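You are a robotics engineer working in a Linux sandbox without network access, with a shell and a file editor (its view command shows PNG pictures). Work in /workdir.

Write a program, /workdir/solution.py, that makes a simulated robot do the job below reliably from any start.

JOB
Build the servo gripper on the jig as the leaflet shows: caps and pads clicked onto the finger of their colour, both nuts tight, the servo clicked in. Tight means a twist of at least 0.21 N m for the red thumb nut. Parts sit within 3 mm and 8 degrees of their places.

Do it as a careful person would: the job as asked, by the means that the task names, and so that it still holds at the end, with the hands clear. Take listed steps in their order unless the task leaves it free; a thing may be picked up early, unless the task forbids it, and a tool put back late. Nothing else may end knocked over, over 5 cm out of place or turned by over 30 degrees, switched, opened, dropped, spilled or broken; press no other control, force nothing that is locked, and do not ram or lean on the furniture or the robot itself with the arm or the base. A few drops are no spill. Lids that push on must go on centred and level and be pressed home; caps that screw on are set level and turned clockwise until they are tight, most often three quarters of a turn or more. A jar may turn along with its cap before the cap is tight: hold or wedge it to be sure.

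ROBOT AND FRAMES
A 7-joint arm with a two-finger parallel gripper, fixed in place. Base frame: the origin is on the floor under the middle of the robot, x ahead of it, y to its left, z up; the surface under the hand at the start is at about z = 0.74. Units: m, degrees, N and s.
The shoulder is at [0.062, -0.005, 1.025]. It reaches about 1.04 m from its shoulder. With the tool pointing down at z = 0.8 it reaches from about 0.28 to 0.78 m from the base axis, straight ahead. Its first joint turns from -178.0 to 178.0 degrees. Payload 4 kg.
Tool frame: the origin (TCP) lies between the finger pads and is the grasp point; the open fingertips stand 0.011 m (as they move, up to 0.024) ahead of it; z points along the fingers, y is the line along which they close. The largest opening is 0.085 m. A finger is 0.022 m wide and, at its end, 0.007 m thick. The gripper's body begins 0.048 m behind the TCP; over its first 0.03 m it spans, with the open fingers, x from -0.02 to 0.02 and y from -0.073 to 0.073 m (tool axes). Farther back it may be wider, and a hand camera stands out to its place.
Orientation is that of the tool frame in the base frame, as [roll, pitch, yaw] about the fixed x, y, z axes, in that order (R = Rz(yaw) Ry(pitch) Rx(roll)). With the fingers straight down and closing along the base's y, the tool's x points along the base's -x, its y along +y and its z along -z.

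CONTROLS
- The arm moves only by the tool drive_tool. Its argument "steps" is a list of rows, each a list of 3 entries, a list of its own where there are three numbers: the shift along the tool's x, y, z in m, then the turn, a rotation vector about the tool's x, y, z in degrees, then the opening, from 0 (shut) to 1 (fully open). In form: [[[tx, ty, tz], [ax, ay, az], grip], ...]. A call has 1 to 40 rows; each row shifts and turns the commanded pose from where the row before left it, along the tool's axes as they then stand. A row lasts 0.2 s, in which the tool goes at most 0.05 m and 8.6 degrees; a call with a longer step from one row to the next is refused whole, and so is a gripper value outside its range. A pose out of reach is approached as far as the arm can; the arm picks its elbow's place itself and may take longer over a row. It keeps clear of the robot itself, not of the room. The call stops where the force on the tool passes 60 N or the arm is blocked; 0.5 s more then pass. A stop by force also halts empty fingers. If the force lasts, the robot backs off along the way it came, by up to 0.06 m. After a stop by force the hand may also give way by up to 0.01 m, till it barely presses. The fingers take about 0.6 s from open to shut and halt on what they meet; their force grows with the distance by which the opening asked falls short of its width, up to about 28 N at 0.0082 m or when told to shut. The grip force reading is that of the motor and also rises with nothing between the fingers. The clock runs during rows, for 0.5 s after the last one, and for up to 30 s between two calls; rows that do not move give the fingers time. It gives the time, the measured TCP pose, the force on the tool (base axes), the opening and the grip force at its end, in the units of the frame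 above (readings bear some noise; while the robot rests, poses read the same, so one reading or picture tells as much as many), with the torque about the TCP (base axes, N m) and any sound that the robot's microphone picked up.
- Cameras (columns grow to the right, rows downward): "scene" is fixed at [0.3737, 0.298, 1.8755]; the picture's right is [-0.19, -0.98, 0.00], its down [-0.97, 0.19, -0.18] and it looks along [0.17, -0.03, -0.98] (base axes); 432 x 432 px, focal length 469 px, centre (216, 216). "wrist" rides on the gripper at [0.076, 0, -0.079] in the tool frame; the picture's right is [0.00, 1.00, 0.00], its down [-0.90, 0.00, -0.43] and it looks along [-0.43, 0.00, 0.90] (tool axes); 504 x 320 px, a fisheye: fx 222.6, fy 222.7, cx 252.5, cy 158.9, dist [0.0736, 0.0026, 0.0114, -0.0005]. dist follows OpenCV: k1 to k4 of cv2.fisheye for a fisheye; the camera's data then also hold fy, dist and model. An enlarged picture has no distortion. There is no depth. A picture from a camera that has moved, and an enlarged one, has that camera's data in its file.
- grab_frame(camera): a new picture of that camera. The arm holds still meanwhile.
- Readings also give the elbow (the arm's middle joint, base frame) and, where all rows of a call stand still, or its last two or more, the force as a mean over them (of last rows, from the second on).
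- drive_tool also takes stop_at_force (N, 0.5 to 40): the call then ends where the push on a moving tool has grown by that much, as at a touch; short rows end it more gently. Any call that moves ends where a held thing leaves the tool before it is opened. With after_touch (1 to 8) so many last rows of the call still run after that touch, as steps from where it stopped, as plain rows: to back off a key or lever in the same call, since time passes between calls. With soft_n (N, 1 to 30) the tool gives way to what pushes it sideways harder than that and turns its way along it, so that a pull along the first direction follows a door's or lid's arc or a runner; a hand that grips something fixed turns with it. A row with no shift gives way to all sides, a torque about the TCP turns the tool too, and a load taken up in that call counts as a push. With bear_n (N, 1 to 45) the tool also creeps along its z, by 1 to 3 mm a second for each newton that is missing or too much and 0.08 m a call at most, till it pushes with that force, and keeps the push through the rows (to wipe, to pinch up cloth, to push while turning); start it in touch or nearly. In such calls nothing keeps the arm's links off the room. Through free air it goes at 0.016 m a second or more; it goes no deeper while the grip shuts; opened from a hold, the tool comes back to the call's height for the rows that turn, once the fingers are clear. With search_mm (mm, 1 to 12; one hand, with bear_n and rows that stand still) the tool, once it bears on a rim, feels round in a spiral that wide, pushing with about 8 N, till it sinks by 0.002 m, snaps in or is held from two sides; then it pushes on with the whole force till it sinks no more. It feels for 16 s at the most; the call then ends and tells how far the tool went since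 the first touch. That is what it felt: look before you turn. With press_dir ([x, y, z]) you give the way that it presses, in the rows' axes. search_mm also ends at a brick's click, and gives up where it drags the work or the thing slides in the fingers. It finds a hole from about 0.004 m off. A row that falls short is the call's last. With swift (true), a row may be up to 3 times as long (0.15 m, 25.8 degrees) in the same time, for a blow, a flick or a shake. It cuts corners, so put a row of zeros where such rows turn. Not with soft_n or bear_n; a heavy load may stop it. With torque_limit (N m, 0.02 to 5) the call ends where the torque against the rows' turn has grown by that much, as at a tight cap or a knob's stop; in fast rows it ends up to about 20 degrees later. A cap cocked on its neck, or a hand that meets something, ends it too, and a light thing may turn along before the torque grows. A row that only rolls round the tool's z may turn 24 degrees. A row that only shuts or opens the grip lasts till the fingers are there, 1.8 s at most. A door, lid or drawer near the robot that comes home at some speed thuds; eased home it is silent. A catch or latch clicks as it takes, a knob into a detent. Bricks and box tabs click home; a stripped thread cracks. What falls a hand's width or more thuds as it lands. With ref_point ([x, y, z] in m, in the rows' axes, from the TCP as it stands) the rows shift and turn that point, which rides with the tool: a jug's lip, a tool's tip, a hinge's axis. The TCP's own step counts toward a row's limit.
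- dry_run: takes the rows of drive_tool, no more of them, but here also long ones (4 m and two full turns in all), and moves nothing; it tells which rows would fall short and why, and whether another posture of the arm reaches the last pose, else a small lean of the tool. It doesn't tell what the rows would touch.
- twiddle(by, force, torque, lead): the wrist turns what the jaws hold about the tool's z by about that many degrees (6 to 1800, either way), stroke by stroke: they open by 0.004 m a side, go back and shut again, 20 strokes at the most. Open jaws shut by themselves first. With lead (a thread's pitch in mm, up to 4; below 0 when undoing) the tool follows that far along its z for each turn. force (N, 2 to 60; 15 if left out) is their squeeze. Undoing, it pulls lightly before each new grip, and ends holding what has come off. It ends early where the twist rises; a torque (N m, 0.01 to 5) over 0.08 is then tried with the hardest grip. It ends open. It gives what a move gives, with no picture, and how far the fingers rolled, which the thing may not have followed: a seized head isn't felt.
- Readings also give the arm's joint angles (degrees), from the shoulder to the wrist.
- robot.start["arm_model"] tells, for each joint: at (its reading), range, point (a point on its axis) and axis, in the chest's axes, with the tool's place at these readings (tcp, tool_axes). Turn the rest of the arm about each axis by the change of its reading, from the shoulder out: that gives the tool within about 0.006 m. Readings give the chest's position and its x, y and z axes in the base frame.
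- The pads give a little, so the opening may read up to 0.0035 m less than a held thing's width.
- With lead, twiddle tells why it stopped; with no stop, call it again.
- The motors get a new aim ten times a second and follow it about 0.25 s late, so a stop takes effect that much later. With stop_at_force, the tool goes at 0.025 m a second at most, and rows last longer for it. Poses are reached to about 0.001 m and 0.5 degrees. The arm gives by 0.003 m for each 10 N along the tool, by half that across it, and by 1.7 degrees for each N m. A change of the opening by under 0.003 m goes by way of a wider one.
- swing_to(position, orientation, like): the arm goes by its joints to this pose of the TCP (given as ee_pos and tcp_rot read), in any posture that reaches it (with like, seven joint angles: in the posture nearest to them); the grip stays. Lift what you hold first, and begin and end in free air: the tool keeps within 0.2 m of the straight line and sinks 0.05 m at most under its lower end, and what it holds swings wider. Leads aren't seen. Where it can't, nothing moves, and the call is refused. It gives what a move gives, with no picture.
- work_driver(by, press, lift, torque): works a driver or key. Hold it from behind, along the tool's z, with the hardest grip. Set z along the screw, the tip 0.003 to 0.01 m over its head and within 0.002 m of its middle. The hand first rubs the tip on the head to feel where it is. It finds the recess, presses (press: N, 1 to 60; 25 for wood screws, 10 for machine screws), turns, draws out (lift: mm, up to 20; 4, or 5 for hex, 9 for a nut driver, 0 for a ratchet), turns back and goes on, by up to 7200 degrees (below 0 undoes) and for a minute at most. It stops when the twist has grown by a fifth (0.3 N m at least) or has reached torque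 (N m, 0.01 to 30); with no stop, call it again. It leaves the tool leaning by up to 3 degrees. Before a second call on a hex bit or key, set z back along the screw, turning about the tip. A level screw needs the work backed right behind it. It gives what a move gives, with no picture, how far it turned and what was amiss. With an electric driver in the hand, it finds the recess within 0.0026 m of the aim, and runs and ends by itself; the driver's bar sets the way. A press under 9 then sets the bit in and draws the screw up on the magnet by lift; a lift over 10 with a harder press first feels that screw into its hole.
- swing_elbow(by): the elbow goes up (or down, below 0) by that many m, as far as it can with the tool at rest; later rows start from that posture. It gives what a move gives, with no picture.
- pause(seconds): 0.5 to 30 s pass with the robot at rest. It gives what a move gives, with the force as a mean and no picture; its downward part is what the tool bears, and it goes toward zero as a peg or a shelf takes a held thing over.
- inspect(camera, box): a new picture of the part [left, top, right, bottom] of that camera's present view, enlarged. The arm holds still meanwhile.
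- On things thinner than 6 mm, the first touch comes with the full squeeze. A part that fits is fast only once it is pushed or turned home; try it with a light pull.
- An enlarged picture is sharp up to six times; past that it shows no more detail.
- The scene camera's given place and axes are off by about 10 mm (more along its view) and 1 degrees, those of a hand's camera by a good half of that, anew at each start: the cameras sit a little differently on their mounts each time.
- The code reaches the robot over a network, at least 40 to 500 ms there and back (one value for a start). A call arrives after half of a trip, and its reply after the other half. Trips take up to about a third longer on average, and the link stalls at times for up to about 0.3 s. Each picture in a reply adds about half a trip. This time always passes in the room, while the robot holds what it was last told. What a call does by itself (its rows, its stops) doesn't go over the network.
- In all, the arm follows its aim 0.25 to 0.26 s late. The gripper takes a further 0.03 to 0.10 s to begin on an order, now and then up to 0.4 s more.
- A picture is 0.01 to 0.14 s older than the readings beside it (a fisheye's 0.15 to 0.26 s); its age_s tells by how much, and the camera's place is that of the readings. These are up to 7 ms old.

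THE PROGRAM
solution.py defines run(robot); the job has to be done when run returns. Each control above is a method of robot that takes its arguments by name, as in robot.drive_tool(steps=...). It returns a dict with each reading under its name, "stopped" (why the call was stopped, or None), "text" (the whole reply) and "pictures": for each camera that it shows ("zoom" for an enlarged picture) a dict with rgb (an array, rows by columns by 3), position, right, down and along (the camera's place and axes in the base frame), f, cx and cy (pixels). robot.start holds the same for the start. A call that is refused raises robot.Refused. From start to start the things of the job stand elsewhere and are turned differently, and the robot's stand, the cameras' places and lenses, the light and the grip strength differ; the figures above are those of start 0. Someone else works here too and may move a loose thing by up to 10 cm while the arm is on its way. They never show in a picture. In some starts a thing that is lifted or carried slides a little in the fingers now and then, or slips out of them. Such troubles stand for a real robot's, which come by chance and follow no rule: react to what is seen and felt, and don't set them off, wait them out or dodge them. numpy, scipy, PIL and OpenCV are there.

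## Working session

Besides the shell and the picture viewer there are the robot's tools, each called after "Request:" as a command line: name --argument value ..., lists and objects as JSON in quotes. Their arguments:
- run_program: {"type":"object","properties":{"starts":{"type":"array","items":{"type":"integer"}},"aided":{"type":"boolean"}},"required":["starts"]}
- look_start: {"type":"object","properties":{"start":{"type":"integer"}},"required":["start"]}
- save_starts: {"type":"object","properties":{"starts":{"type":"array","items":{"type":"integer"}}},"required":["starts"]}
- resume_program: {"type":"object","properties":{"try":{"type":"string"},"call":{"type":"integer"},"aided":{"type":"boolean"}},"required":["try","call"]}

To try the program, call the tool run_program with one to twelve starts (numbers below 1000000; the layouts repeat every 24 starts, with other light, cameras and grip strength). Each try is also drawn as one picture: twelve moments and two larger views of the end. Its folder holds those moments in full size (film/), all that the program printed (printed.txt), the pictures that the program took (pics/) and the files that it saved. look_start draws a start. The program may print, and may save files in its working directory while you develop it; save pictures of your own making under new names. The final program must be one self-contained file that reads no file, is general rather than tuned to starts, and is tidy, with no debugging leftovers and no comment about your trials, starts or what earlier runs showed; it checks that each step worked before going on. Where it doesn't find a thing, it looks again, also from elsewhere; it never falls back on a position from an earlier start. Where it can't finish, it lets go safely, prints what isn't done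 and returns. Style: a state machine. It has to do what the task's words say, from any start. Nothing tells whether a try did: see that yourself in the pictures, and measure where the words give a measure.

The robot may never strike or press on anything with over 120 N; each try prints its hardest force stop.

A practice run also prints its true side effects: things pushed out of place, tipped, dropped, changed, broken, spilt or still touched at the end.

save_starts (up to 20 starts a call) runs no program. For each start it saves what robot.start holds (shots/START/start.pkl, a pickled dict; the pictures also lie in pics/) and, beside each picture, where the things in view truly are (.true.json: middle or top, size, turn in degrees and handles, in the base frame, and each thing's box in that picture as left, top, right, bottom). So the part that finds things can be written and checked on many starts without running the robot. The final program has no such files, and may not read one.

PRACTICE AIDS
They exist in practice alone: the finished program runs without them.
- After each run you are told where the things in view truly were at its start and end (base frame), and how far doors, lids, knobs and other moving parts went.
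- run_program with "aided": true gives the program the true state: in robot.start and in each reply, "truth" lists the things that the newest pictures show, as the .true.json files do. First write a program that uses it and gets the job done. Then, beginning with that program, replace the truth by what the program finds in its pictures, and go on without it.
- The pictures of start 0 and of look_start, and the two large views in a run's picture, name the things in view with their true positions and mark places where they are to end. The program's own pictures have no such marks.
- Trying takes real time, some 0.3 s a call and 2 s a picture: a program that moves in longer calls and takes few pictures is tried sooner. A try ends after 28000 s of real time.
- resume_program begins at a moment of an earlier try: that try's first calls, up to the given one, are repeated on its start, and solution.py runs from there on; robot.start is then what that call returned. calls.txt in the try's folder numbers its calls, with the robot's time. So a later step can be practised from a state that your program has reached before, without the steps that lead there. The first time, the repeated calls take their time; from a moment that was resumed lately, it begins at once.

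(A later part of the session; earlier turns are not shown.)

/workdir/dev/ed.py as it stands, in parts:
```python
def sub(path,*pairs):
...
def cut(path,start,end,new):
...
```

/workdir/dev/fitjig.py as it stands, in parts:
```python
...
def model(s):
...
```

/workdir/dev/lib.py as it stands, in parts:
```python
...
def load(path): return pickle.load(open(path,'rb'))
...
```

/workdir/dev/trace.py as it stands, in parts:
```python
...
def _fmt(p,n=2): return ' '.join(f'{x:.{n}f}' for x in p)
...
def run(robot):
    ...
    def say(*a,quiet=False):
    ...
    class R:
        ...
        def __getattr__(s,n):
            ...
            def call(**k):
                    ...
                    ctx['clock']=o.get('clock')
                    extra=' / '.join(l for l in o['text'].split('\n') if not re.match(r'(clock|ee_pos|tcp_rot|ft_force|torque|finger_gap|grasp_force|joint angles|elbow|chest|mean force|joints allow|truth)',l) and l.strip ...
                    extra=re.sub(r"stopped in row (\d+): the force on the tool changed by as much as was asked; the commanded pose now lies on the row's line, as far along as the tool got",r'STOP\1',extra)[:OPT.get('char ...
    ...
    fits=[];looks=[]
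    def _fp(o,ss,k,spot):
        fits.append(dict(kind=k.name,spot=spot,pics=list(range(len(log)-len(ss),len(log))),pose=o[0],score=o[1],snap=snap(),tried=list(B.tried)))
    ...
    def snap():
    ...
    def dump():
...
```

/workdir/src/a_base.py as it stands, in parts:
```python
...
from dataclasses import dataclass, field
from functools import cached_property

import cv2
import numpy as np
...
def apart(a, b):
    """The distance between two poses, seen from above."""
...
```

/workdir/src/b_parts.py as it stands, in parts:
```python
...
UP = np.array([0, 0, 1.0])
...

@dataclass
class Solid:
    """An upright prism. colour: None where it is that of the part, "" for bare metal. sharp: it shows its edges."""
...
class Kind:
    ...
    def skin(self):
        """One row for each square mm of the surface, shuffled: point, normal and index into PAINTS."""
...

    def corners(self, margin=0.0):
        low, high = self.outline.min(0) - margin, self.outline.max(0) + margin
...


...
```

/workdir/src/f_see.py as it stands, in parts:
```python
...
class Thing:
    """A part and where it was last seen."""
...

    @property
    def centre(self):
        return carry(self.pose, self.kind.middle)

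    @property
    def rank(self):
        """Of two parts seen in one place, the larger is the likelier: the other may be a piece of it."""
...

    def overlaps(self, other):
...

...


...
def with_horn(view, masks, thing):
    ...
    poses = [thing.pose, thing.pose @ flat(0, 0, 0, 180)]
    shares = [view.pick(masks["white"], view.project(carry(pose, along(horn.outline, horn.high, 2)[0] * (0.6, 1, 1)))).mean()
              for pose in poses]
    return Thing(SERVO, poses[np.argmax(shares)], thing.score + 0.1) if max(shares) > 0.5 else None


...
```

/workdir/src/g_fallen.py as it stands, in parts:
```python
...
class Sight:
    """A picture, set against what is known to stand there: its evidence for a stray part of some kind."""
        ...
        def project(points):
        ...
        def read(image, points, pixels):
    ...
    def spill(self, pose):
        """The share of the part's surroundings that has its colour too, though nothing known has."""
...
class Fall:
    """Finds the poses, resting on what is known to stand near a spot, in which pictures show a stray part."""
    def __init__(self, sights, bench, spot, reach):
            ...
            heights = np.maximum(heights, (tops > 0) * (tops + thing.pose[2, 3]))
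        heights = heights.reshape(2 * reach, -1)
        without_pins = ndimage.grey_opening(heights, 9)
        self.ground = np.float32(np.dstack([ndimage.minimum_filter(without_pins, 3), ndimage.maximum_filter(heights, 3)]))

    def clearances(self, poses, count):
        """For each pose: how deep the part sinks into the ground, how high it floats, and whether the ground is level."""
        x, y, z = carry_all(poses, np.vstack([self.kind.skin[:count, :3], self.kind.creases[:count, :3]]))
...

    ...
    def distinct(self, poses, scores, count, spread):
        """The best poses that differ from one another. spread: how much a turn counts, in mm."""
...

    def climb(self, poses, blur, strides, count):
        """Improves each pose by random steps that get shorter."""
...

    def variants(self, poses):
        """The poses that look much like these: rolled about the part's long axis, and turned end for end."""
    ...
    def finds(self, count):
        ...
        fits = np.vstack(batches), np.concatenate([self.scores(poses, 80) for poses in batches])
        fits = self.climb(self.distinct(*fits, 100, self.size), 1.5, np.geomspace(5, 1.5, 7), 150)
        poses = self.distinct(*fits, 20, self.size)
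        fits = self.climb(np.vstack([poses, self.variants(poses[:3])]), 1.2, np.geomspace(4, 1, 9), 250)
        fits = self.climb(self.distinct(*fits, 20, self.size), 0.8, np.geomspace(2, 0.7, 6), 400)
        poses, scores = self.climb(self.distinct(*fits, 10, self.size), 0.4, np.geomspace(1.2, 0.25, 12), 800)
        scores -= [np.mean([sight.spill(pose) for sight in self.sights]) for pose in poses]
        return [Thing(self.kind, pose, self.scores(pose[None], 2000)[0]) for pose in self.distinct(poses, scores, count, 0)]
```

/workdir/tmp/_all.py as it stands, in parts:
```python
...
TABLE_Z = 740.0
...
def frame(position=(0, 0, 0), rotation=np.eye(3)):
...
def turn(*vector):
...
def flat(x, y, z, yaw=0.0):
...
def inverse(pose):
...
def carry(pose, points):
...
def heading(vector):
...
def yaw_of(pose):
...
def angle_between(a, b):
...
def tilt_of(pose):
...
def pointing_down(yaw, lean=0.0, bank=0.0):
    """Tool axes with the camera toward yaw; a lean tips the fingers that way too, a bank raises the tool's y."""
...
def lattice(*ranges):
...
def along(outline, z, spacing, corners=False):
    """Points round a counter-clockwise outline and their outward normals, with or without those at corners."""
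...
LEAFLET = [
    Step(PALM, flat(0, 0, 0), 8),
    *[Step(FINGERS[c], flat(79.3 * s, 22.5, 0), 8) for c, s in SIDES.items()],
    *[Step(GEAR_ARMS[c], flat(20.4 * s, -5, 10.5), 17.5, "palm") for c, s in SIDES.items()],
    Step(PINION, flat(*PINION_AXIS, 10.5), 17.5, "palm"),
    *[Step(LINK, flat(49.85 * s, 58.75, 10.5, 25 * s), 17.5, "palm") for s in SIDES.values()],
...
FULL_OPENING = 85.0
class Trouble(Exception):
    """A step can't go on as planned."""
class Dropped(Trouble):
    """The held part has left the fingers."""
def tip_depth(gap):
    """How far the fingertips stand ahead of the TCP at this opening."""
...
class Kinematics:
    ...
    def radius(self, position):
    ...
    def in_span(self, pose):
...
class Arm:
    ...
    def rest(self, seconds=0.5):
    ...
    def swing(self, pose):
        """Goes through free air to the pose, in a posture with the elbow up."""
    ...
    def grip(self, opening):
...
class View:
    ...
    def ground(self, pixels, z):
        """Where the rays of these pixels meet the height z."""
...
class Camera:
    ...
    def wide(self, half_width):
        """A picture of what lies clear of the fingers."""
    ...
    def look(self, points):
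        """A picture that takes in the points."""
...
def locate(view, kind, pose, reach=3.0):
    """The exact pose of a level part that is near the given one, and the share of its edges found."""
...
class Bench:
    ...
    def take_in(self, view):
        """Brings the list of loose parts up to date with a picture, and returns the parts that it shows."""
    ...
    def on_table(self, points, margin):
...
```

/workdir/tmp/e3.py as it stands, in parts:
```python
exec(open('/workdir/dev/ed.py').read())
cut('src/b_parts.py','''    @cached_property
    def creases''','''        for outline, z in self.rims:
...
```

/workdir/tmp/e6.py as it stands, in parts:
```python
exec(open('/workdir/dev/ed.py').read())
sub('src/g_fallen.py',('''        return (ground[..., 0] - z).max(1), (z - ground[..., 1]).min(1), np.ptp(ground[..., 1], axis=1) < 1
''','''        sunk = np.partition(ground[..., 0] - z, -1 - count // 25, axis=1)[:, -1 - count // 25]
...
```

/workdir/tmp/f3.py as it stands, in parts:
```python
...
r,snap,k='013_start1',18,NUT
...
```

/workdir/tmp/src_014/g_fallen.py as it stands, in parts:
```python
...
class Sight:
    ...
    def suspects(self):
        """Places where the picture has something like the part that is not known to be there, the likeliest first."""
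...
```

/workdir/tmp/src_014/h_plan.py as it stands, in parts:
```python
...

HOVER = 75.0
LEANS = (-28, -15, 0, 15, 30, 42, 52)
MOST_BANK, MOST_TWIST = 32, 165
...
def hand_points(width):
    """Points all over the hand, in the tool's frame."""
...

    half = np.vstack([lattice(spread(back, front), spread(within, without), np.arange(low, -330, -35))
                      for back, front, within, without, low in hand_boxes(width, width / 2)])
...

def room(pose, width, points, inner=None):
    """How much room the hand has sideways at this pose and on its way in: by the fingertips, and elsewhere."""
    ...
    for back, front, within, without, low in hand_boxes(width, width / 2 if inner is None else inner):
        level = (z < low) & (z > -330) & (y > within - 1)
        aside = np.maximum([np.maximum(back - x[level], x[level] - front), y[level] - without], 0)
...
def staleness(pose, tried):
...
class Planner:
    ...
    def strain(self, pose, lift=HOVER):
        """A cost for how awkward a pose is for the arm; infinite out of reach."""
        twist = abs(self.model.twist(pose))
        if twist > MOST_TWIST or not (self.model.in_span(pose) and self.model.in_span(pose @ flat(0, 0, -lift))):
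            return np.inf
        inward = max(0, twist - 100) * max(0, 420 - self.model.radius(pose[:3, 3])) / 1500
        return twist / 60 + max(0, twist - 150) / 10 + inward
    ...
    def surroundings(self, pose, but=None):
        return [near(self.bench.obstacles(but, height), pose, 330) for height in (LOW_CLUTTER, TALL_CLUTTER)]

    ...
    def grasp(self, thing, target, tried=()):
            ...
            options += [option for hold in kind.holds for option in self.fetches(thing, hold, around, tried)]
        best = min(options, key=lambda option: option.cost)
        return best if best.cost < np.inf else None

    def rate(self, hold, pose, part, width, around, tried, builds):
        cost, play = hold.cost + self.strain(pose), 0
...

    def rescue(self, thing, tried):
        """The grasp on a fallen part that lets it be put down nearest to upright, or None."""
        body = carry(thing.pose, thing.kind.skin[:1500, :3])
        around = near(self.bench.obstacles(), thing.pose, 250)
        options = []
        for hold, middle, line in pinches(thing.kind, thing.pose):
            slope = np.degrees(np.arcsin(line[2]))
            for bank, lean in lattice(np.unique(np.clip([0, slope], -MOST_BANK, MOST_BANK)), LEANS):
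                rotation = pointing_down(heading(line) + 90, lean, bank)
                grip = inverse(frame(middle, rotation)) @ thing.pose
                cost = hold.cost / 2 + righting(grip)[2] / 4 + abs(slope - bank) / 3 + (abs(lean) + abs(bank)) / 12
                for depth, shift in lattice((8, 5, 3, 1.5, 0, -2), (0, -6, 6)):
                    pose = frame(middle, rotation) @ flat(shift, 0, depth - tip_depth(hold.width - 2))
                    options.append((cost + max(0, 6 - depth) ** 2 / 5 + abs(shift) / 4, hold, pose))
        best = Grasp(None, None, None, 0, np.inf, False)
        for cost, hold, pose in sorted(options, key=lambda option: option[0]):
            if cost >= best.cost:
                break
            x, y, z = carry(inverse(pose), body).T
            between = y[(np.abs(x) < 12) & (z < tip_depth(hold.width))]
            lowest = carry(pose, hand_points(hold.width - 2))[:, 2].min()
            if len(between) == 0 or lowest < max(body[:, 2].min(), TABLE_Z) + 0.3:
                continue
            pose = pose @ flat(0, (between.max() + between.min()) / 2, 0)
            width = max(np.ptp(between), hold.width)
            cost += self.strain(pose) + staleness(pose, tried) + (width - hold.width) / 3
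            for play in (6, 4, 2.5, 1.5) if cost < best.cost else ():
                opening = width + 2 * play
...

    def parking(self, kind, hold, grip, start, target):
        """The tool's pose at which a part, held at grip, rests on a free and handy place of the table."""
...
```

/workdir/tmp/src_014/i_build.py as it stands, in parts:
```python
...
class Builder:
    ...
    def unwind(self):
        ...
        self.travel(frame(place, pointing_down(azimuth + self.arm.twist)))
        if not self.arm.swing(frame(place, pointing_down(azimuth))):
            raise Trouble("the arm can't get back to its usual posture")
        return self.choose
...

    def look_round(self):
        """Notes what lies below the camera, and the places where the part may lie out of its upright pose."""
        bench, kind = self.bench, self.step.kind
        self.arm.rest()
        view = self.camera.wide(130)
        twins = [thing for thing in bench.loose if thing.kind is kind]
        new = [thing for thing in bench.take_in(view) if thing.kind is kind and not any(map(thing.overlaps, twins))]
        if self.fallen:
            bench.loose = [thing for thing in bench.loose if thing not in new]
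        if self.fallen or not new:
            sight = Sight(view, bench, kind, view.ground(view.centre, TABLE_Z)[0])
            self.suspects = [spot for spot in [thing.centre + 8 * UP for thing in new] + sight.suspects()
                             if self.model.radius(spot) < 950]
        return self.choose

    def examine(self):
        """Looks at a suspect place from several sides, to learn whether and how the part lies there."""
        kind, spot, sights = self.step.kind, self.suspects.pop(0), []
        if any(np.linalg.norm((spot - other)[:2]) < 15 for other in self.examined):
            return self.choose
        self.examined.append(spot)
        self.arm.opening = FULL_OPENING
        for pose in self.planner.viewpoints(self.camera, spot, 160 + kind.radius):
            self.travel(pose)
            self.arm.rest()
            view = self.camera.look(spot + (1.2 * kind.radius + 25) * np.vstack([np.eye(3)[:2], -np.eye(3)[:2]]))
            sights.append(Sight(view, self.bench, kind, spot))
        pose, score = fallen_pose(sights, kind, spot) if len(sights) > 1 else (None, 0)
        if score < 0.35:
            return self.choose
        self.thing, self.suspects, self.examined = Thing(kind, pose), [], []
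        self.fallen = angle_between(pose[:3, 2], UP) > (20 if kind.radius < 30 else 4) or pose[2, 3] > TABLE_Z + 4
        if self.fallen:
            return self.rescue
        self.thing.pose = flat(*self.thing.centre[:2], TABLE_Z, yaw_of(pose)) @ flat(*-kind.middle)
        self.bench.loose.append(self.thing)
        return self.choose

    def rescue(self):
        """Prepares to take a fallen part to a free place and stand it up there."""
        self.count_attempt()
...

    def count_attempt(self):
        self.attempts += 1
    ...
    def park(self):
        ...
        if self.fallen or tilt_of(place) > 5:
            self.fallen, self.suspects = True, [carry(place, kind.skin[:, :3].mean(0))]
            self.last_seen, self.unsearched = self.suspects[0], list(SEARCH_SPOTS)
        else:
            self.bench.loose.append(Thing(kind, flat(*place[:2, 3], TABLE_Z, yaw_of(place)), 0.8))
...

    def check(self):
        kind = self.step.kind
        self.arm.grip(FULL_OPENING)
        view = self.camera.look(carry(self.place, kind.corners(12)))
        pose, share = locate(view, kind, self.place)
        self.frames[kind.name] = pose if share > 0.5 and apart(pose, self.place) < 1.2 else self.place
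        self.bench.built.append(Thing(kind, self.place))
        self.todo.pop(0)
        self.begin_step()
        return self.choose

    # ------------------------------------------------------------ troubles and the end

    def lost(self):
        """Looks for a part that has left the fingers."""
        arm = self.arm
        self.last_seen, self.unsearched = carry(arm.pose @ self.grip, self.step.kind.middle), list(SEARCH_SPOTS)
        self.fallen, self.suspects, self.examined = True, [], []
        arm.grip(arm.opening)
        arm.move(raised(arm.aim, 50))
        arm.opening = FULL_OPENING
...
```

```bash
cd /workdir && cat > tmp/e1.py <<'EOF'
exec(open('/workdir/dev/ed.py').read())
sub('src/f_see.py',('''    @property
    def rank(self):''','''    @property
    def core(self):
        return carry(self.pose, self.kind.core)

    @property
    def rank(self):'''),
('''    shares = [view.pick(masks["white"], view.project(carry(pose, along(horn.outline, horn.high, 2)[0] * (0.6, 1, 1)))).mean()
              for pose in poses]
''','''    points = along(horn.outline, horn.high, 2)[0] * (0.6, 1, 1)
    shares = [view.pick(masks["white"], view.project(carry(pose, points))).mean() for pose in poses]
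'''))
sub('src/b_parts.py',('''    def corners(self, margin=0.0):''','''    def alike(self, pose):
        """The poses, the more upright one first, in which the part is the same as in this one."""
        poses = [pose, pose @ frame((0, 0, self.height), turn(180, 0, 0))] if self.reversible else [pose]
        return sorted(poses, key=lambda pose: -pose[2, 2])

    def corners(self, margin=0.0):'''))
sub('src/g_fallen.py',
('''        heights = heights.reshape(2 * reach, -1)
        without_pins = ndimage.grey_opening(heights, 9)
        self.ground = np.float32(np.dstack([ndimage.minimum_filter(without_pins, 3), ndimage.maximum_filter(heights, 3)]))
''','''        heights = np.float32(heights).reshape(2 * reach, -1)
        without_pins = ndimage.grey_opening(heights, 9)
        self.ground = np.dstack([ndimage.minimum_filter(without_pins, 3), ndimage.maximum_filter(heights, 3)])
'''),
('''"""For each pose: how deep the part sinks into the ground, how high it floats, and whether the ground is level."""''',
 '''"""For each pose: how deep the part sinks into the ground, how high it floats, and if the ground is level."""'''),
('''    def climb(self, poses, blur, strides, count):''','''    def leaders(self, poses, scores, count, places):
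        """The best few poses, and the best one in each of so many places."""
        return np.vstack([self.distinct(poses, scores, count, self.size), self.distinct(poses, scores, places, 0)])

    def climb(self, poses, blur, strides, count):'''),
('''        fits = self.climb(self.distinct(*fits, 100, self.size), 1.5, np.geomspace(5, 1.5, 7), 150)
        poses = self.distinct(*fits, 20, self.size)
        fits = self.climb(np.vstack([poses, self.variants(poses[:3])]), 1.2, np.geomspace(4, 1, 9), 250)
        fits = self.climb(self.distinct(*fits, 20, self.size), 0.8, np.geomspace(2, 0.7, 6), 400)
        poses, scores = self.climb(self.distinct(*fits, 10, self.size), 0.4, np.geomspace(1.2, 0.25, 12), 800)
        scores -= [np.mean([sight.spill(pose) for sight in self.sights]) for pose in poses]
        return [Thing(self.kind, pose, self.scores(pose[None], 2000)[0]) for pose in self.distinct(poses, scores, count, 0)]
''','''        fits = self.climb(self.leaders(*fits, 100, 6 * count), 1.5, np.geomspace(5, 1.5, 7), 150)
        poses = self.leaders(*fits, 20, 3 * count)
        fits = self.climb(np.vstack([poses, self.variants(poses[:3])]), 1.2, np.geomspace(4, 1, 9), 250)
        fits = self.climb(self.leaders(*fits, 20, 2 * count), 0.8, np.geomspace(2, 0.7, 6), 400)
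        poses, scores = self.climb(self.leaders(*fits, 10, count), 0.4, np.geomspace(1.2, 0.25, 12), 800)
        scores -= [np.mean([sight.spill(pose) for sight in self.sights]) for pose in poses]
        return [Thing(self.kind, self.kind.alike(pose)[0], self.scores(pose[None], 2000)[0])
                for pose in self.distinct(poses, scores, count, 0)]
'''))
sub('src/h_plan.py',
('''HOVER = 75.0
''','''HOVER, HAND_LENGTH = 75.0, 400.0
'''),
('''np.arange(low, -330, -35))''','''np.arange(low, -HAND_LENGTH, -35))'''),
('''(z > -330)''','''(z > -HAND_LENGTH)'''),
('''        """A cost for how awkward a pose is for the arm; infinite out of reach."""
        twist = abs(self.model.twist(pose))
        if twist > MOST_TWIST or not (self.model.in_span(pose) and self.model.in_span(pose @ flat(0, 0, -lift))):
            return np.inf
''','''        """A cost for how awkward a pose is for the arm; infinite out of reach, or if the wrist leans off the table."""
        twist, hover = abs(self.model.twist(pose)), pose @ flat(0, 0, -lift)
        if twist > MOST_TWIST or not (self.model.in_span(pose) and self.model.in_span(hover)):
            return np.inf
        wrist = carry(hover, [(0, 0, -self.model.hand_length)])
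        if tilt_of(pose) > 10 and self.model.radius(wrist[0]) > 400 and not self.bench.on_table(wrist, 40):
            return np.inf
'''),
('''pose, 330) for height''','''pose, 480) for height'''),
('''        best = min(options, key=lambda option: option.cost)
        return best if best.cost < np.inf else None

    def rate(''','''        best = min(options, key=lambda option: option.cost)
        return best if best.cost < np.inf else self.rescue(thing, tried)

    def rate('''))
cut('src/h_plan.py','    def rescue(self, thing, tried):','    def parking(','''    def rescue(self, thing, tried):
        """The grasp on a fallen or hemmed-in part that lets it be put down nearest to upright, or None."""
        body = carry(thing.pose, thing.kind.skin[:1500, :3])
        low, tall = self.surroundings(thing.pose, thing)
        low, best = np.vstack([low, body]), Grasp(None, None, None, 0, np.inf, False)
        options = [option for part in thing.kind.alike(thing.pose) for option in pinch_poses(thing.kind, part)]
        for cost, hold, pose, part in sorted(options, key=lambda option: option[0]):
            if cost >= best.cost:
                break
            x, y, z = carry(inverse(pose), body).T
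            between = y[(np.abs(x) < 12) & (z < tip_depth(hold.width))]
            lowest = carry(pose, hand_points(hold.width - 2))[:, 2].min()
            if len(between) == 0 or lowest < max(body[:, 2].min(), TABLE_Z) + 0.3:
                continue
            pose = pose @ flat(0, (between.max() + between.min()) / 2, 0)
            width = max(np.ptp(between), hold.width)
            cost += self.strain(pose) + staleness(pose, tried) + (width - hold.width) / 3
            for play in (6, 4, 2.5, 1.5) if cost < best.cost else ():
                opening = width + 2 * play
                if opening < FULL_OPENING and min(room(pose, opening, low, width / 2 + 1.1)) > 0.8:
                    cost += 18 / play + 15 * (room(pose, opening, tall)[1] < 5)
                    option = Grasp(hold, pose, inverse(pose) @ part, opening, cost, False)
                    best = min(best, option, key=lambda grasp: grasp.cost)
                    break
        return best if best.hold else None

''')
sub('src/h_plan.py',('''@dataclass
class Grasp:''','''def pinch_poses(kind, part):
    """The tool poses for all holds on a part in any attitude: cost, hold, the tool's pose and the part's."""
    for hold, middle, line in pinches(kind, part):
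        slope = np.degrees(np.arcsin(line[2]))
        for bank, lean in lattice(np.unique(np.clip([0, slope], -MOST_BANK, MOST_BANK)), LEANS):
            tool = frame(middle, pointing_down(heading(line) + 90, lean, bank))
            cost = righting(inverse(tool) @ part)[2] / 4 + abs(slope - bank) / 3 + (abs(lean) + abs(bank)) / 12
            for depth, shift in lattice((8, 5, 3, 1.5, 0, -2), (0, -6, 6)):
                pose = tool @ flat(shift, 0, depth - tip_depth(hold.width - 2))
                yield cost + hold.cost / 2 + max(0, 6 - depth) ** 2 / 5 + abs(shift) / 4, hold, pose, part


@dataclass
class Grasp:'''))
cut('src/i_build.py','    def look_round(self):','    def count_attempt(','''    def look_round(self):
        """Notes what lies below the camera, and where the part may lie if it isn't seen standing upright."""
        bench, kind, before = self.bench, self.step.kind, list(self.bench.loose)
        self.arm.rest()
        view = self.camera.wide(130)
        new = [thing for thing in bench.take_in(view) if thing.kind.colour == kind.colour
               and not any(old.kind is thing.kind and old.overlaps(thing) for old in before)]
        if self.fallen or not any(thing.kind is kind for thing in new):
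            bench.loose = [thing for thing in bench.loose if thing not in new]
            spot = view.ground(view.centre, TABLE_Z)[0]
            finds = Fall([Sight(view, bench, kind, spot)], bench, spot, 350).finds(5)
            start = spot if self.last_seen is None else self.last_seen
            self.suspects = sorted((thing for thing in finds if thing.score > 0.15),
                                   key=lambda thing: np.linalg.norm(thing.core - start) / 400 - thing.score)
        return self.choose

    def examine(self):
        """Looks at a suspect place from several sides, to learn whether and how the part lies there."""
        kind, spot, sights = self.step.kind, self.suspects.pop(0).core, []
        if any(np.linalg.norm((spot - other)[:2]) < 15 for other in self.examined):
            return self.choose
        self.examined.append(spot)
        for view in self.views_of(spot, 1.2 * kind.radius + 25):
            sights.append(Sight(view, self.bench, kind, spot))
        if len(sights) < 2:
            return self.choose
        thing, = Fall(sights, self.bench, spot, int(2 * kind.radius + 80)).finds(1)
        if thing.score < 0.25:
            return self.choose
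        self.thing, self.suspects, self.examined, self.last_seen = thing, [], [], thing.core
        tilt = angle_between(thing.pose[:3, 2], UP)
        self.fallen = tilt > (20 if kind.radius < 30 else 4) or thing.pose[2, 3] > TABLE_Z + 4
        if self.fallen:
            return self.rescue
        thing.pose = flat(*thing.centre[:2], TABLE_Z, yaw_of(thing.pose)) @ flat(*-kind.middle)
        self.bench.loose.append(thing)
        return self.choose

    def views_of(self, spot, reach):
        """Pictures of all that is within reach of a spot, from up to three sides."""
        self.arm.opening = FULL_OPENING
        for pose in self.planner.viewpoints(self.camera, spot, 160 + self.step.kind.radius):
            self.travel(pose)
            self.arm.rest()
            yield self.camera.look(spot + reach * np.vstack([np.eye(3)[:2], -np.eye(3)[:2]]))

    def rescue(self):
        """Prepares to take a fallen part to a free place and stand it up there."""
        self.count_attempt()
        self.suspects = [self.thing]
        self.grasp = self.planner.rescue(self.thing, self.tried)
        if self.grasp is None:
            raise Trouble(f"the fallen {self.thing.kind.name} can't be gripped")
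        return self.pick

''')
sub('src/i_build.py',
('''            self.fallen, self.suspects = True, [carry(place, kind.skin[:, :3].mean(0))]
            self.last_seen, self.unsearched = self.suspects[0], list(SEARCH_SPOTS)
''','''            self.fallen, self.suspects = True, [Thing(kind, place)]
            self.last_seen, self.unsearched = self.suspects[0].core, list(SEARCH_SPOTS)
'''),
('''        if not self.arm.swing(frame(place, pointing_down(azimuth))):
''','''        if not any(self.arm.swing(frame(place, pointing_down(azimuth, lean))) for lean in (0, 25, 45)):
'''))
EOF
python3 tmp/e1.py && cat tmp/d4.py && grep -n "swing\|REFUSED" runs/014_start*/detail.txt | cut -c1-260 | head -40
```

```text
exec(open('/workdir/dev/lib.py').read())
data=[]
for r in ('012_start0','012_start1','012_start2','011_start0','009_start0'):
    L=load(f'runs/{r}/log.pkl')
    for i,l in enumerate(L['log']):
        if l['tag']=='align' and l['gap']>5 and not (i and L['log'][i-1]['tag']=='align'): data.append((r,i,LEAFLET[l['step']].kind,mkview(l,L),l['grip']))
def fit(v,kind,grip,spread):
    pivot=v.tool@flat(0,0,tip_depth(v.gap)-5);pose=v.tool@grip
    spin = 8 if 0 < kind.period < 90 else 1
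    pose=best_of(v,kind,pivot,pose,lattice(np.arange(-2,2.1,0.5),(-0.5,0,0.5),0,0,0,np.linspace(-spin,spin,9)),0.35)
    p,s=fit_edges(v,kind,pose,(*spread,spin),pivot);g=inverse(v.tool)@p
    return np.r_[carry(g,kind.middle)-carry(grip,kind.middle),turn_of(g@inverse(grip))[1],s]
def show(name,kind=None):
    for sp in ((3,.5,.05,.3,.1),(3,.5,3,.3,.1),(3,.5,3,.3,3)):
        R=np.array([fit(v,kind or k,g,sp) for r,i,k,v,g in data if name in k.name])
        A=np.array([r.startswith('012') for r,i,k,v,g in data if name in k.name])
        print(f'{name:8s} n{len(R)} z{sp[2]} t{sp[4]} x012 {R[A,0].mean():.2f}±{R[A,0].std():.2f} y {R[:,1].mean():.2f} z {R[:,2].mean():.2f}±{R[:,2].std():.2f} tilt {R[:,3].mean():.2f}±{R[:,3].std():.2f} share {R[:,4].mean():.2f}')
if __name__=='__main__':
    for n in 'palm finger gear pinion link pad cap spacer cover nut servo'.split(): show(n)
    for r,lo,hi in ((8,0.8,12.2),(7.85,0.5,12.3),(8,1.0,12.0)):
        print(r,lo,hi);show('cap',Kind('cap','green',[Solid(circle((0,0),r),lo,hi)],[],period=0))
    for hi in (20.3,19.8):
        print(hi);show('pad',Kind('pad','green',[Solid(box((0,0),8,14),0,hi)],[],[(box((0,0),8,14),17)],period=180))
runs/014_start1/detail.txt:2:   #1 8s swing_to F[0.3 0.1 -1.1] Tz 0.01 g85.3 at[456 57 1040] aim[0.1 0.2 0.2 -0.1 -0.1 -0.1] q7 -0 
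runs/014_start1/detail.txt:893:   #701 1430s swing_to F[0.0 0.3 0.4] Tz -0.01 g30.0 at[305 316 1040] aim[0.1 0.2 -0.4 -0.1 0.3 0.2] q7 -0 
runs/014_start1/detail.txt:944:   #742 1529s swing_to F[-1.0 0.6 0.6] Tz -0.02 g18.9 at[305 316 1040] aim[-0.3 0.1 -0.4 0.2 -0.2 -0.0] q7 0 
runs/014_start1/detail.txt:970:   #763 1582s swing_to F[0.1 0.0 0.1] Tz 0.02 g30.0 at[305 316 1040] aim[-0.3 0.0 0.0 -0.0 0.1 0.2] q7 -0 
runs/014_start1/detail.txt:996:   #784 1634s swing_to F[-0.8 0.1 -0.2] Tz -0.03 g30.1 at[305 316 1040] aim[-0.1 0.2 0.2 0.1 -0.2 0.2] q7 0 
runs/014_start1/detail.txt:1022:   #805 1686s swing_to F[-0.1 0.3 -0.1] Tz 0.01 g42.6 at[304 316 1040] aim[-0.3 -0.3 0.1 -0.0 0.2 0.2] q7 -0 
runs/014_start1/detail.txt:1051:   #829 1748s swing_to F[0.2 0.2 0.4] Tz 0.01 g42.1 at[305 316 1040] aim[-0.3 -0.1 -0.3 -0.1 0.2 0.1] q7 -0 
runs/014_start1/detail.txt:1141:   #897 1901s swing_to F[-0.4 -0.9 0.3] Tz 0.03 g30.4 at[304 316 1040] aim[-0.3 -0.5 -0.1 -0.2 -0.1 -0.1] q7 -0 
runs/014_start1/detail.txt:1167:   #918 1952s swing_to F[-1.8 0.2 0.4] Tz 0.02 g30.5 at[305 317 1041] aim[0.1 -0.2 -0.7 -0.0 0.1 0.1] q7 -0 
runs/014_start1/detail.txt:1194:   #940 2007s swing_to F[0.4 0.4 -0.4] Tz 0.02 g30.1 at[304 316 1040] aim[-0.7 -0.2 0.1 0.1 -0.2 0.1] q7 -0 
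runs/014_start1/detail.txt:1220:   #961 2060s swing_to F[0.2 0.1 -0.2] Tz -0.02 g30.0 at[304 316 1040] aim[-0.4 -0.2 -0.2 -0.2 0.1 -0.1] q7 -0 
runs/014_start1/detail.txt:1246:   #982 2110s swing_to F[-0.4 -0.1 -0.2] Tz 0.01 g32.6 at[305 317 1040] aim[0.3 -0.1 0.0 0.1 -0.1 -0.1] q7 -0 
runs/014_start1/detail.txt:1272:   #1003 2161s swing_to F[0.6 0.6 0.4] Tz -0.02 g28.4 at[305 316 1040] aim[0.1 -0.1 0.2 0.2 -0.1 -0.0] q7 -0 
runs/014_start1/detail.txt:1299:   #1025 2210s swing_to F[-0.7 0.1 -0.1] Tz 0.00 g28.4 at[305 316 1040] aim[-0.1 -0.2 -0.3 -0.2 0.0 -0.0] q7 -1 
runs/014_start1/detail.txt:1326:   #1047 2262s swing_to F[0.5 -0.5 -0.4] Tz 0.01 g28.5 at[305 316 1040] aim[-0.5 0.1 -0.2 0.1 0.0 0.2] q7 -0 
runs/014_start1/detail.txt:1352:   #1068 2316s swing_to F[0.0 -0.2 0.1] Tz 0.00 g29.8 at[305 317 1040] aim[0.0 -0.4 -0.2 0.2 -0.0 -0.2] q7 0 
runs/014_start1/detail.txt:1449:   #1140 2456s swing_to F[-0.1 0.0 0.5] Tz 0.01 g30.1 at[304 316 1040] aim[-0.5 -0.2 0.0 0.3 -0.0 -0.0] q7 -0 
runs/014_start1/detail.txt:1493:   #1176 2540s swing_to F[0.6 -0.5 0.4] Tz -0.02 g30.0 at[305 317 1040] aim[0.6 -0.1 0.0 -0.1 -0.2 0.1] q7 -0 stops so far: 1
runs/014_start1/detail.txt:1520:   #1198 2592s swing_to F[0.3 -0.2 0.5] Tz 0.01 g30.0 at[305 316 1040] aim[-0.3 0.2 -0.3 0.2 0.2 -0.0] q7 -0 stops so far: 1
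runs/014_start1/detail.txt:1576:   #1244 2698s swing_to F[0.0 0.2 -0.8] Tz -0.02 g30.1 at[304 317 1040] aim[0.1 -0.8 -0.2 -0.0 0.0 -0.0] q7 0 stops so far: 2
runs/014_start1/detail.txt:1603:   #1266 2754s swing_to F[0.4 -0.6 -0.5] Tz -0.01 g28.3 at[305 316 1040] aim[-0.2 -0.2 -0.5 -0.1 0.0 -0.0] q7 0 stops so far: 2
runs/014_start1/detail.txt:1629:   #1287 2802s swing_to F[-0.3 0.1 0.1] Tz 0.01 g28.3 at[305 316 1040] aim[-0.4 0.5 0.0 -0.2 -0.1 0.1] q7 -1 stops so far: 2
runs/014_start1/detail.txt:1979:   #1549 3358s swing_to F[-0.7 0.8 -0.3] Tz 0.01 g41.0 at[305 316 1040] aim[-0.3 -0.1 -0.3 -0.2 0.2 -0.1] q7 0 stops so far: 2
runs/014_start1/detail.txt:2005:   #1570 3408s swing_to F[0.5 0.3 0.7] Tz -0.01 g41.3 at[305 316 1040] aim[-0.0 -0.1 -0.2 0.1 -0.1 -0.1] q7 0 stops so far: 2
runs/014_start10/detail.txt:2:   #1 7s swing_to F[-0.6 -0.7 -0.6] Tz 0.02 g85.2 at[309 313 1040] aim[0.1 0.4 -0.2 0.1 -0.2 0.2] q7 0 
runs/014_start10/detail.txt:163:   REFUSED swing_to it found no way there; nothing moved
runs/014_start10/detail.txt:169:   #140 302s swing_to F[0.2 0.3 -0.2] Tz 0.00 g33.8 at[441 121 1040] aim[-0.1 -0.2 -0.3 0.2 0.0 0.2] q7 0 
runs/014_start10/detail.txt:381:   #299 625s swing_to F[0.6 0.8 -0.5] Tz 0.00 g85.2 at[441 121 1040] aim[-0.2 0.2 -0.4 0.0 -0.2 0.2] q7 -0 
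runs/014_start10/detail.txt:408:   #321 686s swing_to F[-0.7 -0.4 -0.3] Tz 0.01 g43.5 at[441 122 1040] aim[0.2 -0.2 -0.5 -0.0 0.2 0.0] q7 -0 
runs/014_start10/detail.txt:603:   #465 960s swing_to F[0.1 0.7 -0.6] Tz -0.01 g30.1 at[441 121 1040] aim[-0.3 0.3 0.2 0.1 -0.1 -0.1] q7 0 
runs/014_start10/detail.txt:629:   #486 1025s swing_to F[-0.4 -0.4 0.1] Tz -0.01 g30.3 at[442 121 1040] aim[0.5 0.0 -0.1 -0.1 0.2 0.3] q7 -1 
runs/014_start10/detail.txt:656:   #508 1076s swing_to F[0.7 0.0 0.0] Tz 0.03 g30.2 at[441 121 1041] aim[-0.2 0.1 -0.6 -0.0 -0.0 0.0] q7 -0 
runs/014_start10/detail.txt:683:   #530 1144s swing_to F[-0.3 0.0 0.6] Tz 0.01 g30.1 at[441 121 1040] aim[-0.2 -0.1 0.3 -0.1 0.0 -0.1] q7 -1 
runs/014_start10/detail.txt:709:   #551 1194s swing_to F[-0.9 -0.3 0.2] Tz -0.02 g29.9 at[441 121 1040] aim[-0.0 0.0 0.2 0.2 -0.1 0.2] q7 -0 
runs/014_start10/detail.txt:735:   #572 1244s swing_to F[-0.2 -0.3 0.0] Tz -0.02 g30.2 at[441 121 1040] aim[0.0 0.3 0.1 0.1 0.0 0.1] q7 -0 
runs/014_start10/detail.txt:761:   #593 1295s swing_to F[-0.6 0.4 -0.2] Tz 0.00 g42.1 at[441 121 1040] aim[-0.1 -0.1 0.2 -0.0 -0.0 0.0] q7 -0 
runs/014_start10/detail.txt:787:   #614 1361s swing_to F[-0.1 -0.6 0.7] Tz 0.00 g42.3 at[442 121 1040] aim[0.3 0.5 0.3 -0.1 -0.0 0.2] q7 0 
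runs/014_start10/detail.txt:813:   REFUSED swing_to it found no way there; nothing moved
runs/014_start10/detail.txt:819:   #638 1427s swing_to F[-0.4 0.2 -0.1] Tz 0.04 g42.1 at[441 121 1040] aim[-0.6 0.2 0.1 -0.1 -0.1 0.1] q7 -0 
runs/014_start10/detail.txt:852:   #662 1480s swing_to F[-0.4 -0.4 0.7] Tz -0.02 g29.6 at[441 121 1040] aim[-0.1 0.3 0.2 0.1 -0.2 -0.2] q7 -0 
```

```bash
cd /workdir && sed -n 940,1000p runs/014_start1/detail.txt | cut -c1-200; grep -c REFUSED runs/014_start*/detail.txt
```

```text
   #740 1518s d5 F[-0.8 -0.2 -0.1] Tz -0.02 g18.9 at[170 460 830] aim[0.9 -0.1 0.4 -0.1 -0.1 -0.0] q7 -79 
  choose
  unwind
   #741 1524s d13 F[0.5 -0.1 0.4] Tz 0.00 g18.9 at[304 314 1040] aim[-0.6 1.8 -0.5 0.3 0.0 0.3] q7 -6 
   #742 1529s swing_to F[-1.0 0.6 0.6] Tz -0.02 g18.9 at[305 316 1040] aim[-0.3 0.1 -0.4 0.2 -0.2 -0.0] q7 0 
  choose
  examine
   #743 1533s d14 F[0.4 -0.2 0.6] Tz -0.01 g84.9 at[135 454 832] aim[0.1 -1.5 0.6 -0.1 -0.2 0.1] q7 -17 
   #744 1534s pause F[0.3 -0.4 0.6] Tz 0.00 g84.9 at[135 454 832] aim[0.1 -1.5 0.4 -0.1 -0.2 0.1] q7 -17 
   #746 1538s d9 F[0.1 0.0 -0.4] Tz 0.02 g84.9 at[286 400 832] aim[-0.2 -0.3 0.3 -0.1 -0.2 0.1] q7 2 
   #747 1539s pause F[0.2 0.2 -0.6] Tz 0.03 g84.9 at[286 400 832] aim[-0.2 -0.4 0.2 -0.1 -0.2 0.1] q7 2 
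   #749 1542s d8 F[-0.1 0.2 0.6] Tz 0.01 g84.9 at[240 509 828] aim[-0.8 -0.1 -0.0 -0.1 -0.2 0.1] q7 -6 
   #750 1544s pause F[-0.2 0.1 -0.6] Tz 0.05 g84.9 at[240 509 828] aim[-0.8 -0.1 -0.0 -0.1 -0.2 0.1] q7 -6 
    fallen_pose pic137 fit22 orange pad score 1.53 tilt 179 at -159 -1 2 spot -165 -15 8
  rescue
  pick builds=False cost 32.6 lean 28 twist -38 open 28 hold [0 0]
   #752 1550s d11 F[0.3 0.1 0.2] Tz -0.01 g28.2 rel[-0.1 0.8 -75.7 -0.1 -0.0 0.1] aim[-0.1 0.8 -0.7 -0.1 -0.0 0.1] q7 -30 
   #753 1553s d11 F[-0.6 0.4 0.0] Tz 0.02 g28.2 rel[0.2 0.4 -24.1 -0.1 -0.0 0.1] aim[0.2 0.4 0.6 -0.1 -0.0 0.1] q7 -29 
   #754 1556s d10 F[-0.3 0.2 0.0] Tz 0.02 g28.2 rel[0.2 0.3 1.4 -0.1 -0.0 0.1] aim[0.2 0.3 1.4 -0.1 -0.0 0.1] q7 -29 
   #755 1558s d1 F[0.2 0.7 0.4] Tz 0.01 g15.6 rel[0.2 0.4 1.2 -0.1 -0.0 0.1] aim[0.2 0.4 1.2 -0.1 -0.0 0.1] q7 -29 
   #756 1559s d4 F[-0.4 -0.5 0.2] Tz 0.02 g15.6 rel[-14.0 -0.3 -25.6 -0.1 -0.0 0.1] aim[0.0 0.1 0.9 -0.1 -0.0 0.1] q7 -29 
  park
   #757 1564s d17 F[0.3 -0.5 -0.3] Tz 0.00 g15.6 at[232 501 793] aim[-0.3 -0.6 0.5 0.2 -0.1 0.0] q7 -78 
   #758 1566s d6 F[0.5 0.3 -0.4] Tz 0.00 g15.6 at[231 500 766] aim[-1.4 0.3 0.0 0.2 -0.1 -0.0] q7 -79 
   #759 1568s d4 F[-1.1 -0.6 0.2] Tz 0.02 g15.6 at[231 500 764] aim[0.0 0.0 0.0 0.0 0.0 0.0] q7 -79 STOP4
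   #760 1569s d1 F[0.9 -0.1 0.0] Tz -0.01 g30.0 at[231 500 764] aim[0.0 0.3 0.1 0.0 0.0 0.0] q7 -79 
   #761 1571s d5 F[-0.5 1.6 -0.6] Tz -0.01 g30.0 at[180 470 810] aim[-0.1 0.1 -1.0 0.0 0.0 0.0] q7 -78 
  choose
  unwind
   #762 1577s d14 F[0.4 -0.1 0.3] Tz -0.01 g30.0 at[303 315 1039] aim[-2.1 1.0 0.7 0.1 0.2 0.1] q7 -7 
   #763 1582s swing_to F[0.1 0.0 0.1] Tz 0.02 g30.0 at[305 316 1040] aim[-0.3 0.0 0.0 -0.0 0.1 0.2] q7 -0 
  choose
  examine
   #764 1586s d14 F[0.2 -0.2 -0.4] Tz 0.01 g85.5 at[146 465 834] aim[-0.1 -0.6 -0.1 -0.1 -0.1 -0.1] q7 -16 
   #765 1587s pause F[0.3 -0.3 0.8] Tz 0.02 g85.5 at[146 465 834] aim[-0.1 -0.6 -0.4 -0.1 0.0 -0.1] q7 -16 
   #767 1590s d9 F[0.8 0.4 0.7] Tz -0.02 g85.5 at[296 410 833] aim[-0.1 -0.2 0.9 -0.1 -0.1 -0.1] q7 3 
   #768 1592s pause F[1.1 0.3 -1.1] Tz 0.02 g85.5 at[296 410 833] aim[-0.1 -0.4 0.8 -0.1 -0.1 -0.1] q7 3 
   #770 1595s d8 F[0.1 -0.1 -0.6] Tz -0.01 g85.5 at[252 520 829] aim[-0.5 0.1 -0.1 -0.1 -0.1 -0.1] q7 -6 
   #771 1596s pause F[0.3 -0.2 -0.3] Tz -0.01 g85.5 at[252 520 829] aim[-0.5 0.1 -0.1 -0.1 -0.1 -0.1] q7 -6 
    fallen_pose pic140 fit23 orange pad score 1.03 tilt 89 at -166 -4 6 spot -165 0 9
  rescue
  pick builds=False cost 8.4 lean 28 twist -40 open 28 hold [0 0]
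   #773 1603s d11 F[0.2 -0.6 -0.4] Tz 0.01 g27.9 rel[-1.4 0.3 -75.0 0.1 0.2 -0.1] aim[-1.4 0.3 -0.0 0.1 0.2 -0.1] q7 -31 
   #774 1606s d10 F[0.3 -0.9 -0.4] Tz -0.02 g27.9 rel[-0.8 0.1 -29.3 -0.1 0.1 -0.1] aim[-0.8 0.1 0.6 -0.1 0.1 -0.1] q7 -30 
   #775 1609s d12 F[0.2 0.0 0.0] Tz 0.04 g27.9 rel[0.2 0.9 0.0 0.1 0.2 -0.1] aim[0.2 0.9 0.0 0.1 0.2 -0.1] q7 -29 
   #776 1610s d1 F[0.6 0.5 0.4] Tz 0.01 g16.2 rel[0.1 0.8 -0.4 0.1 0.2 -0.1] aim[0.1 0.8 -0.4 0.1 0.2 -0.1] q7 -29 
   #777 1612s d4 F[0.4 0.4 -0.1] Tz -0.01 g15.6 rel[-14.3 0.6 -27.2 0.0 0.2 -0.1] aim[-0.3 1.2 -0.7 0.0 0.2 -0.1] q7 -30 
  park
   #778 1616s d17 F[0.0 -0.9 -0.4] Tz 0.01 g15.6 at[235 503 793] aim[-0.2 -0.0 -0.7 0.1 0.1 -0.1] q7 -79 
   #779 1618s d6 F[0.6 -1.3 0.1] Tz 0.01 g15.6 at[236 502 768] aim[-0.0 0.7 -0.8 0.1 0.1 -0.0] q7 -80 
   #780 1620s d4 F[-0.5 -0.5 0.6] Tz 0.01 g15.6 at[236 503 764] aim[0.0 0.0 0.0 0.0 0.0 0.0] q7 -80 STOP4
   #781 1622s d1 F[0.6 -0.5 -0.2] Tz 0.02 g30.1 at[236 503 764] aim[0.0 -0.2 0.0 0.0 0.0 0.0] q7 -80 
   #782 1623s d5 F[-0.4 -0.1 0.5] Tz -0.02 g30.1 at[184 474 810] aim[0.3 -0.8 -0.3 0.1 0.0 -0.0] q7 -79 
  choose
  unwind
   #783 1629s d14 F[0.3 0.2 -0.3] Tz -0.02 g30.1 at[305 317 1040] aim[-0.1 -0.6 -0.3 0.0 -0.1 0.1] q7 -8 
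   #784 1634s swing_to F[-0.8 0.1 -0.2] Tz -0.03 g30.1 at[305 316 1040] aim[-0.1 0.2 0.2 0.1 -0.2 0.2] q7 0 
  choose
  examine
   #785 1638s d14 F[0.0 0.5 0.5] Tz 0.00 g85.2 at[146 464 829] aim[-0.6 -0.1 0.8 0.3 0.1 0.1] q7 -15 
   #786 1639s pause F[0.6 -0.2 -0.4] Tz -0.03 g85.2 at[146 464 829] aim[-0.6 -0.0 0.7 0.3 0.1 0.1] q7 -15 
runs/014_start1/detail.txt:0
runs/014_start10/detail.txt:8
runs/014_start11/detail.txt:0
runs/014_start2/detail.txt:1
runs/014_start5/detail.txt:0
runs/014_start7/detail.txt:3
runs/014_start8/detail.txt:0
runs/014_start9/detail.txt:1
```

```bash
cd /workdir && cat > tmp/e2.py <<'EOF'
exec(open('/workdir/dev/ed.py').read())
cut('src/i_build.py','    def check(self):','    # ------------------------------------------------------------ troubles','''    def check(self):
        """Makes sure that the part has stayed in its place, if need be from other sides too."""
        kind, placed = self.step.kind, Thing(self.step.kind, self.place)
        self.arm.grip(FULL_OPENING)
        first = self.camera.look(carry(self.place, kind.corners(12)))
        for view in chain([first], self.views_of(placed.core, kind.radius + 15)):
            pose, share = locate(view, kind, self.place)
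            if share > 0.45 and apart(pose, self.place) < 2.5:
                self.frames[kind.name] = pose if share > 0.5 and apart(pose, self.place) < 1.2 else self.place
                break
        else:
            if self.step.fit == "loose":
                raise Dropped(f"the {kind.name} hasn't stayed in its place")
            self.doubts.append(f"the {kind.name} isn't seen in its place")
        self.bench.built.append(placed)
        self.todo.pop(0)
        self.begin_step()
        return self.choose

''')
sub('src/a_base.py',('from functools import cached_property\n','from functools import cached_property\nfrom itertools import chain\n'))
sub('dev/trace.py',
('''    def _fp(o,ss,k,spot):''','''    def _fp0(o,ss,k,spot):'''),
)
cut('dev/trace.py','    def _fp0(','    _loc=G','''    _fin=Fall.finds
    def fin(s,count):
        o=_fin(s,count);k=s.kind;J=lambda p:_fmt(carry(inverse(B.frames["jig"]),p),0)
        if count==1:
            t=o[0];fits.append(dict(kind=k.name,spot=B.examined[-1],pics=list(range(len(log)-len(s.sights),len(log))),pose=t.pose,score=t.score,snap=snap(),tried=list(B.tried)))
            seen.append(f'<{t.score:.2f} {angle_between(t.pose[:3,2],UP):.0f}d z{t.pose[2,3]-740:.0f}>')
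            say(f'    fit{len(fits)-1} pic{len(log)-1} {k.name} score {t.score:.2f} tilt {angle_between(t.pose[:3,2],UP):.0f} at {J(t.core)} spot {J(B.examined[-1])}',quiet=True)
        else:
            looks.append(dict(kind=k.name,pic=len(log)-1,snap=snap(),last=B.last_seen));say(f'    suspects pic{len(log)-1}',[J(t.core)+f' s{t.score:.2f}' for t in o],quiet=True)
        return o
    Fall.finds=fin
''')
sub('dev/trace.py',("|joints allow|truth)'","|joints allow|truth|stops so far|hardest)'"))
EOF
python3 tmp/e2.py; grep -h "hardest\|stops so far" runs/014_start*/detail.txt | sed 's/.*q7//' | cut -c1-200 | sort | uniq -c | sort -rn | head -8; python3 tmp/f3.py
```

```text
     29  4 stops so far: 2
     24  -5 stops so far: 2
     18  -8 hardest press of base, trunk or arm so far: 69 N / stops so far: 1
     16  15 stops so far: 2
     15  -9 hardest press of base, trunk or arm so far: 69 N / stops so far: 1
     15  -2 stops so far: 2
     14  6 stops so far: 2
     14  5 stops so far: 2
views [(-8, 0, array([-54.,  59., 156.])), (8, 0, array([ 54., -59., 156.])), (0, 0, array([ 64.,  59., 152.]))] 0.1
thumb nut (27.5, np.float64(11.7), 40, array([-0.26,  0.  , -0.97]), array([52., -0., 23.]), array([-1. , -0. , 19.2])) 1.02
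 park [575. 332. 763.] 0 52 738.9 1.09
 way [802, 802, 801, 801, 800, 800, 799, 799, 798, 798, 797, 797, 796, 796, 795, 795, 794, 794, 793, 793, 793] 0.09
views [(-7, 0, array([-55.,  58., 156.])), (8, 0, array([ 55., -58., 156.])), (0, 0, array([ 63.,  60., 152.]))] 0.1
thumb nut (27.5, np.float64(35.3), 40, array([ 0.  , -0.01, -1.  ]), array([ 52.,   0., 128.]), array([-0. , -0. , 17.9])) 4.5
 park [575. 332. 765.] 0 52 738.9 0.94
 way [795, 795, 795, 795, 795, 795, 795, 795, 795, 795, 795, 795] 0.04
views [(-8, 0, array([-55.,  58., 156.])), (8, 0, array([ 55., -58., 156.])), (0, 0, array([ 63.,  60., 152.]))] 0.09
green cap (16, np.float64(12.7), 28, array([ 0., -0., -1.]), array([52.,  0., 38.]), array([ 0.9,  0. , 19.3])) 0.59
 park [562. 367. 762.] 41 52 741.2 0.91
 way [797, 797, 796, 796, 795, 795, 795, 794, 794, 793, 793, 792, 792] 0.05
views [(-11, 0, array([-60.,  52., 156.])), (12, 0, array([ 60., -52., 156.])), (0, 0, array([ 58.,  66., 152.]))] 0.1
servo (39, np.float64(21.5), 51, array([ 0.  ,  0.34, -0.94]), array([  0., -32.,  58.]), array([-0.3,  1.3, 17.6])) 0.42
 park [475. 259. 785.] 1 32 738.9 0.83
 way [843, 840, 837, 835, 832, 829, 826, 823, 820, 817, 816, 815] 0.05
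```

```bash
cd /workdir && cat > tmp/h1.py <<'EOF'
exec(open('/workdir/dev/lib.py').read())
data=[]
for r in ('013_start0','013_start1','013_start3','013_start4','013_start5','013_start6'):
    L=load(f'runs/{r}/log.pkl')
    for i,l in enumerate(L['log']):
        if l['tag']=='align' and l['gap']>5 and not (i and L['log'][i-1]['tag']=='align'):
            data.append((r,i,LEAFLET[l['step']].kind.name,l,dict(mount=L['mount'],error=L['error'])))
    del L
pickle.dump(data,open('tmp/align013.pkl','wb'));print(len(data))
EOF
python3 tmp/h1.py; grep -n -B3 -A22 "pic64" runs/013_start5/detail.txt | cut -c1-200
```

```text
117
567-   #414 677s d28 F[0.0 -0.5 -0.7] Tz 0.03 g56.2 at[360 390 819] aim[-0.9 -0.9 -1.0 -0.3 0.0 -0.2] q7 -19 
568-  align
569-   #415 678s pause F[-0.3 0.5 -1.0] Tz 0.03 g56.2 at[360 390 819] aim[-1.0 -1.0 -0.9 -0.3 0.0 -0.2] q7 -19 
570:    held_pose pic64 share 0.56 mid-shift(tool) 1.49 -0.16 0.02 turn 0.03 1.07 -0.90 gap 56.2
571-  insert
572-   #417 681s d4 F[-0.3 -0.7 0.6] Tz -0.02 g56.2 rel[-0.6 -1.2 -20.3 -0.1 0.6 -0.3] aim[0.0 0.0 0.0 0.0 0.0 0.0] q7 -19 STOP4
573-   #418 682s d3 F[0.0 -0.1 -1.4] Tz 0.00 g56.2 rel[-0.6 -1.2 -27.9 -0.5 -0.0 -0.2] aim[0.1 -0.0 0.1 -0.4 -0.6 0.1] q7 -19 
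574-  align
575-   #419 683s pause F[-0.6 0.2 -1.1] Tz -0.04 g56.2 at[360 390 818] aim[0.1 0.1 0.2 -0.4 -0.6 0.1] q7 -19 
576-    held_pose pic65 share 0.58 mid-shift(tool) -0.01 0.04 0.12 turn 0.00 0.06 0.06 gap 56.2
577-  insert
578-   #421 686s d4 F[0.2 -1.0 0.0] Tz -0.01 g56.2 rel[-0.5 -0.3 -20.7 -0.4 -0.1 0.2] aim[0.0 0.0 0.0 0.0 0.0 0.0] q7 -19 STOP4
579-   #422 689s d3 F[1.0 0.4 1.8] Tz 0.01 g56.2 rel[2.4 -0.3 -3.4 -0.4 0.9 -0.6] aim[0.0 0.0 0.0 0.0 0.0 0.0] q7 -19 the tool went since the first touch: [0.0003, 0.0004, -0.0153] / stopped in row 3:
580-   #423 691s d7 F[0.2 -0.1 -0.7] Tz 0.03 g56.2 rel[2.4 -0.7 -28.2 -0.4 0.9 -0.6] aim[0.4 -0.4 -0.1 0.0 0.0 0.0] q7 -19 
581-  align
582-   #424 692s pause F[-0.7 0.8 -1.5] Tz 0.00 g56.2 at[362 392 818] aim[0.5 -0.4 0.2 0.0 0.0 0.0] q7 -19 
583-    held_pose pic66 share 0.60 mid-shift(tool) -0.14 -0.03 0.14 turn -0.00 0.04 0.06 gap 56.2
584-  insert
585-   #426 695s d5 F[-0.1 0.0 -0.6] Tz -0.01 g56.2 rel[0.2 -0.3 -20.5 -0.1 0.2 -0.1] aim[0.0 0.0 0.0 0.0 0.0 0.0] q7 -19 STOP5
586-   #427 696s d3 F[-0.9 0.0 -0.6] Tz 0.01 g56.2 rel[0.3 -0.2 -28.8 0.0 0.1 -0.1] aim[0.2 0.1 -0.8 0.1 -0.1 -0.0] q7 -18 
587-  align
588-   #428 698s pause F[0.5 -0.5 -0.6] Tz -0.02 g56.2 at[361 390 819] aim[0.1 0.1 -0.5 -0.0 -0.1 -0.0] q7 -18 
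589-    held_pose pic67 share 0.60 mid-shift(tool) -0.07 -0.06 0.07 turn 0.04 0.01 0.01 gap 56.2
590-  insert
591-   #430 700s d4 F[0.6 1.8 1.2] Tz 0.04 g56.2 rel[0.8 -0.3 -19.2 0.1 0.5 -0.2] aim[0.4 -0.1 -0.4 0.0 0.1 -0.0] q7 -19 
592-   #431 701s d1 F[1.8 2.1 3.9] Tz 0.00 g56.2 rel[0.8 0.1 -19.2 0.4 0.5 -0.1] aim[0.6 0.0 -0.6 0.2 0.2 -0.0] q7 -18 
```

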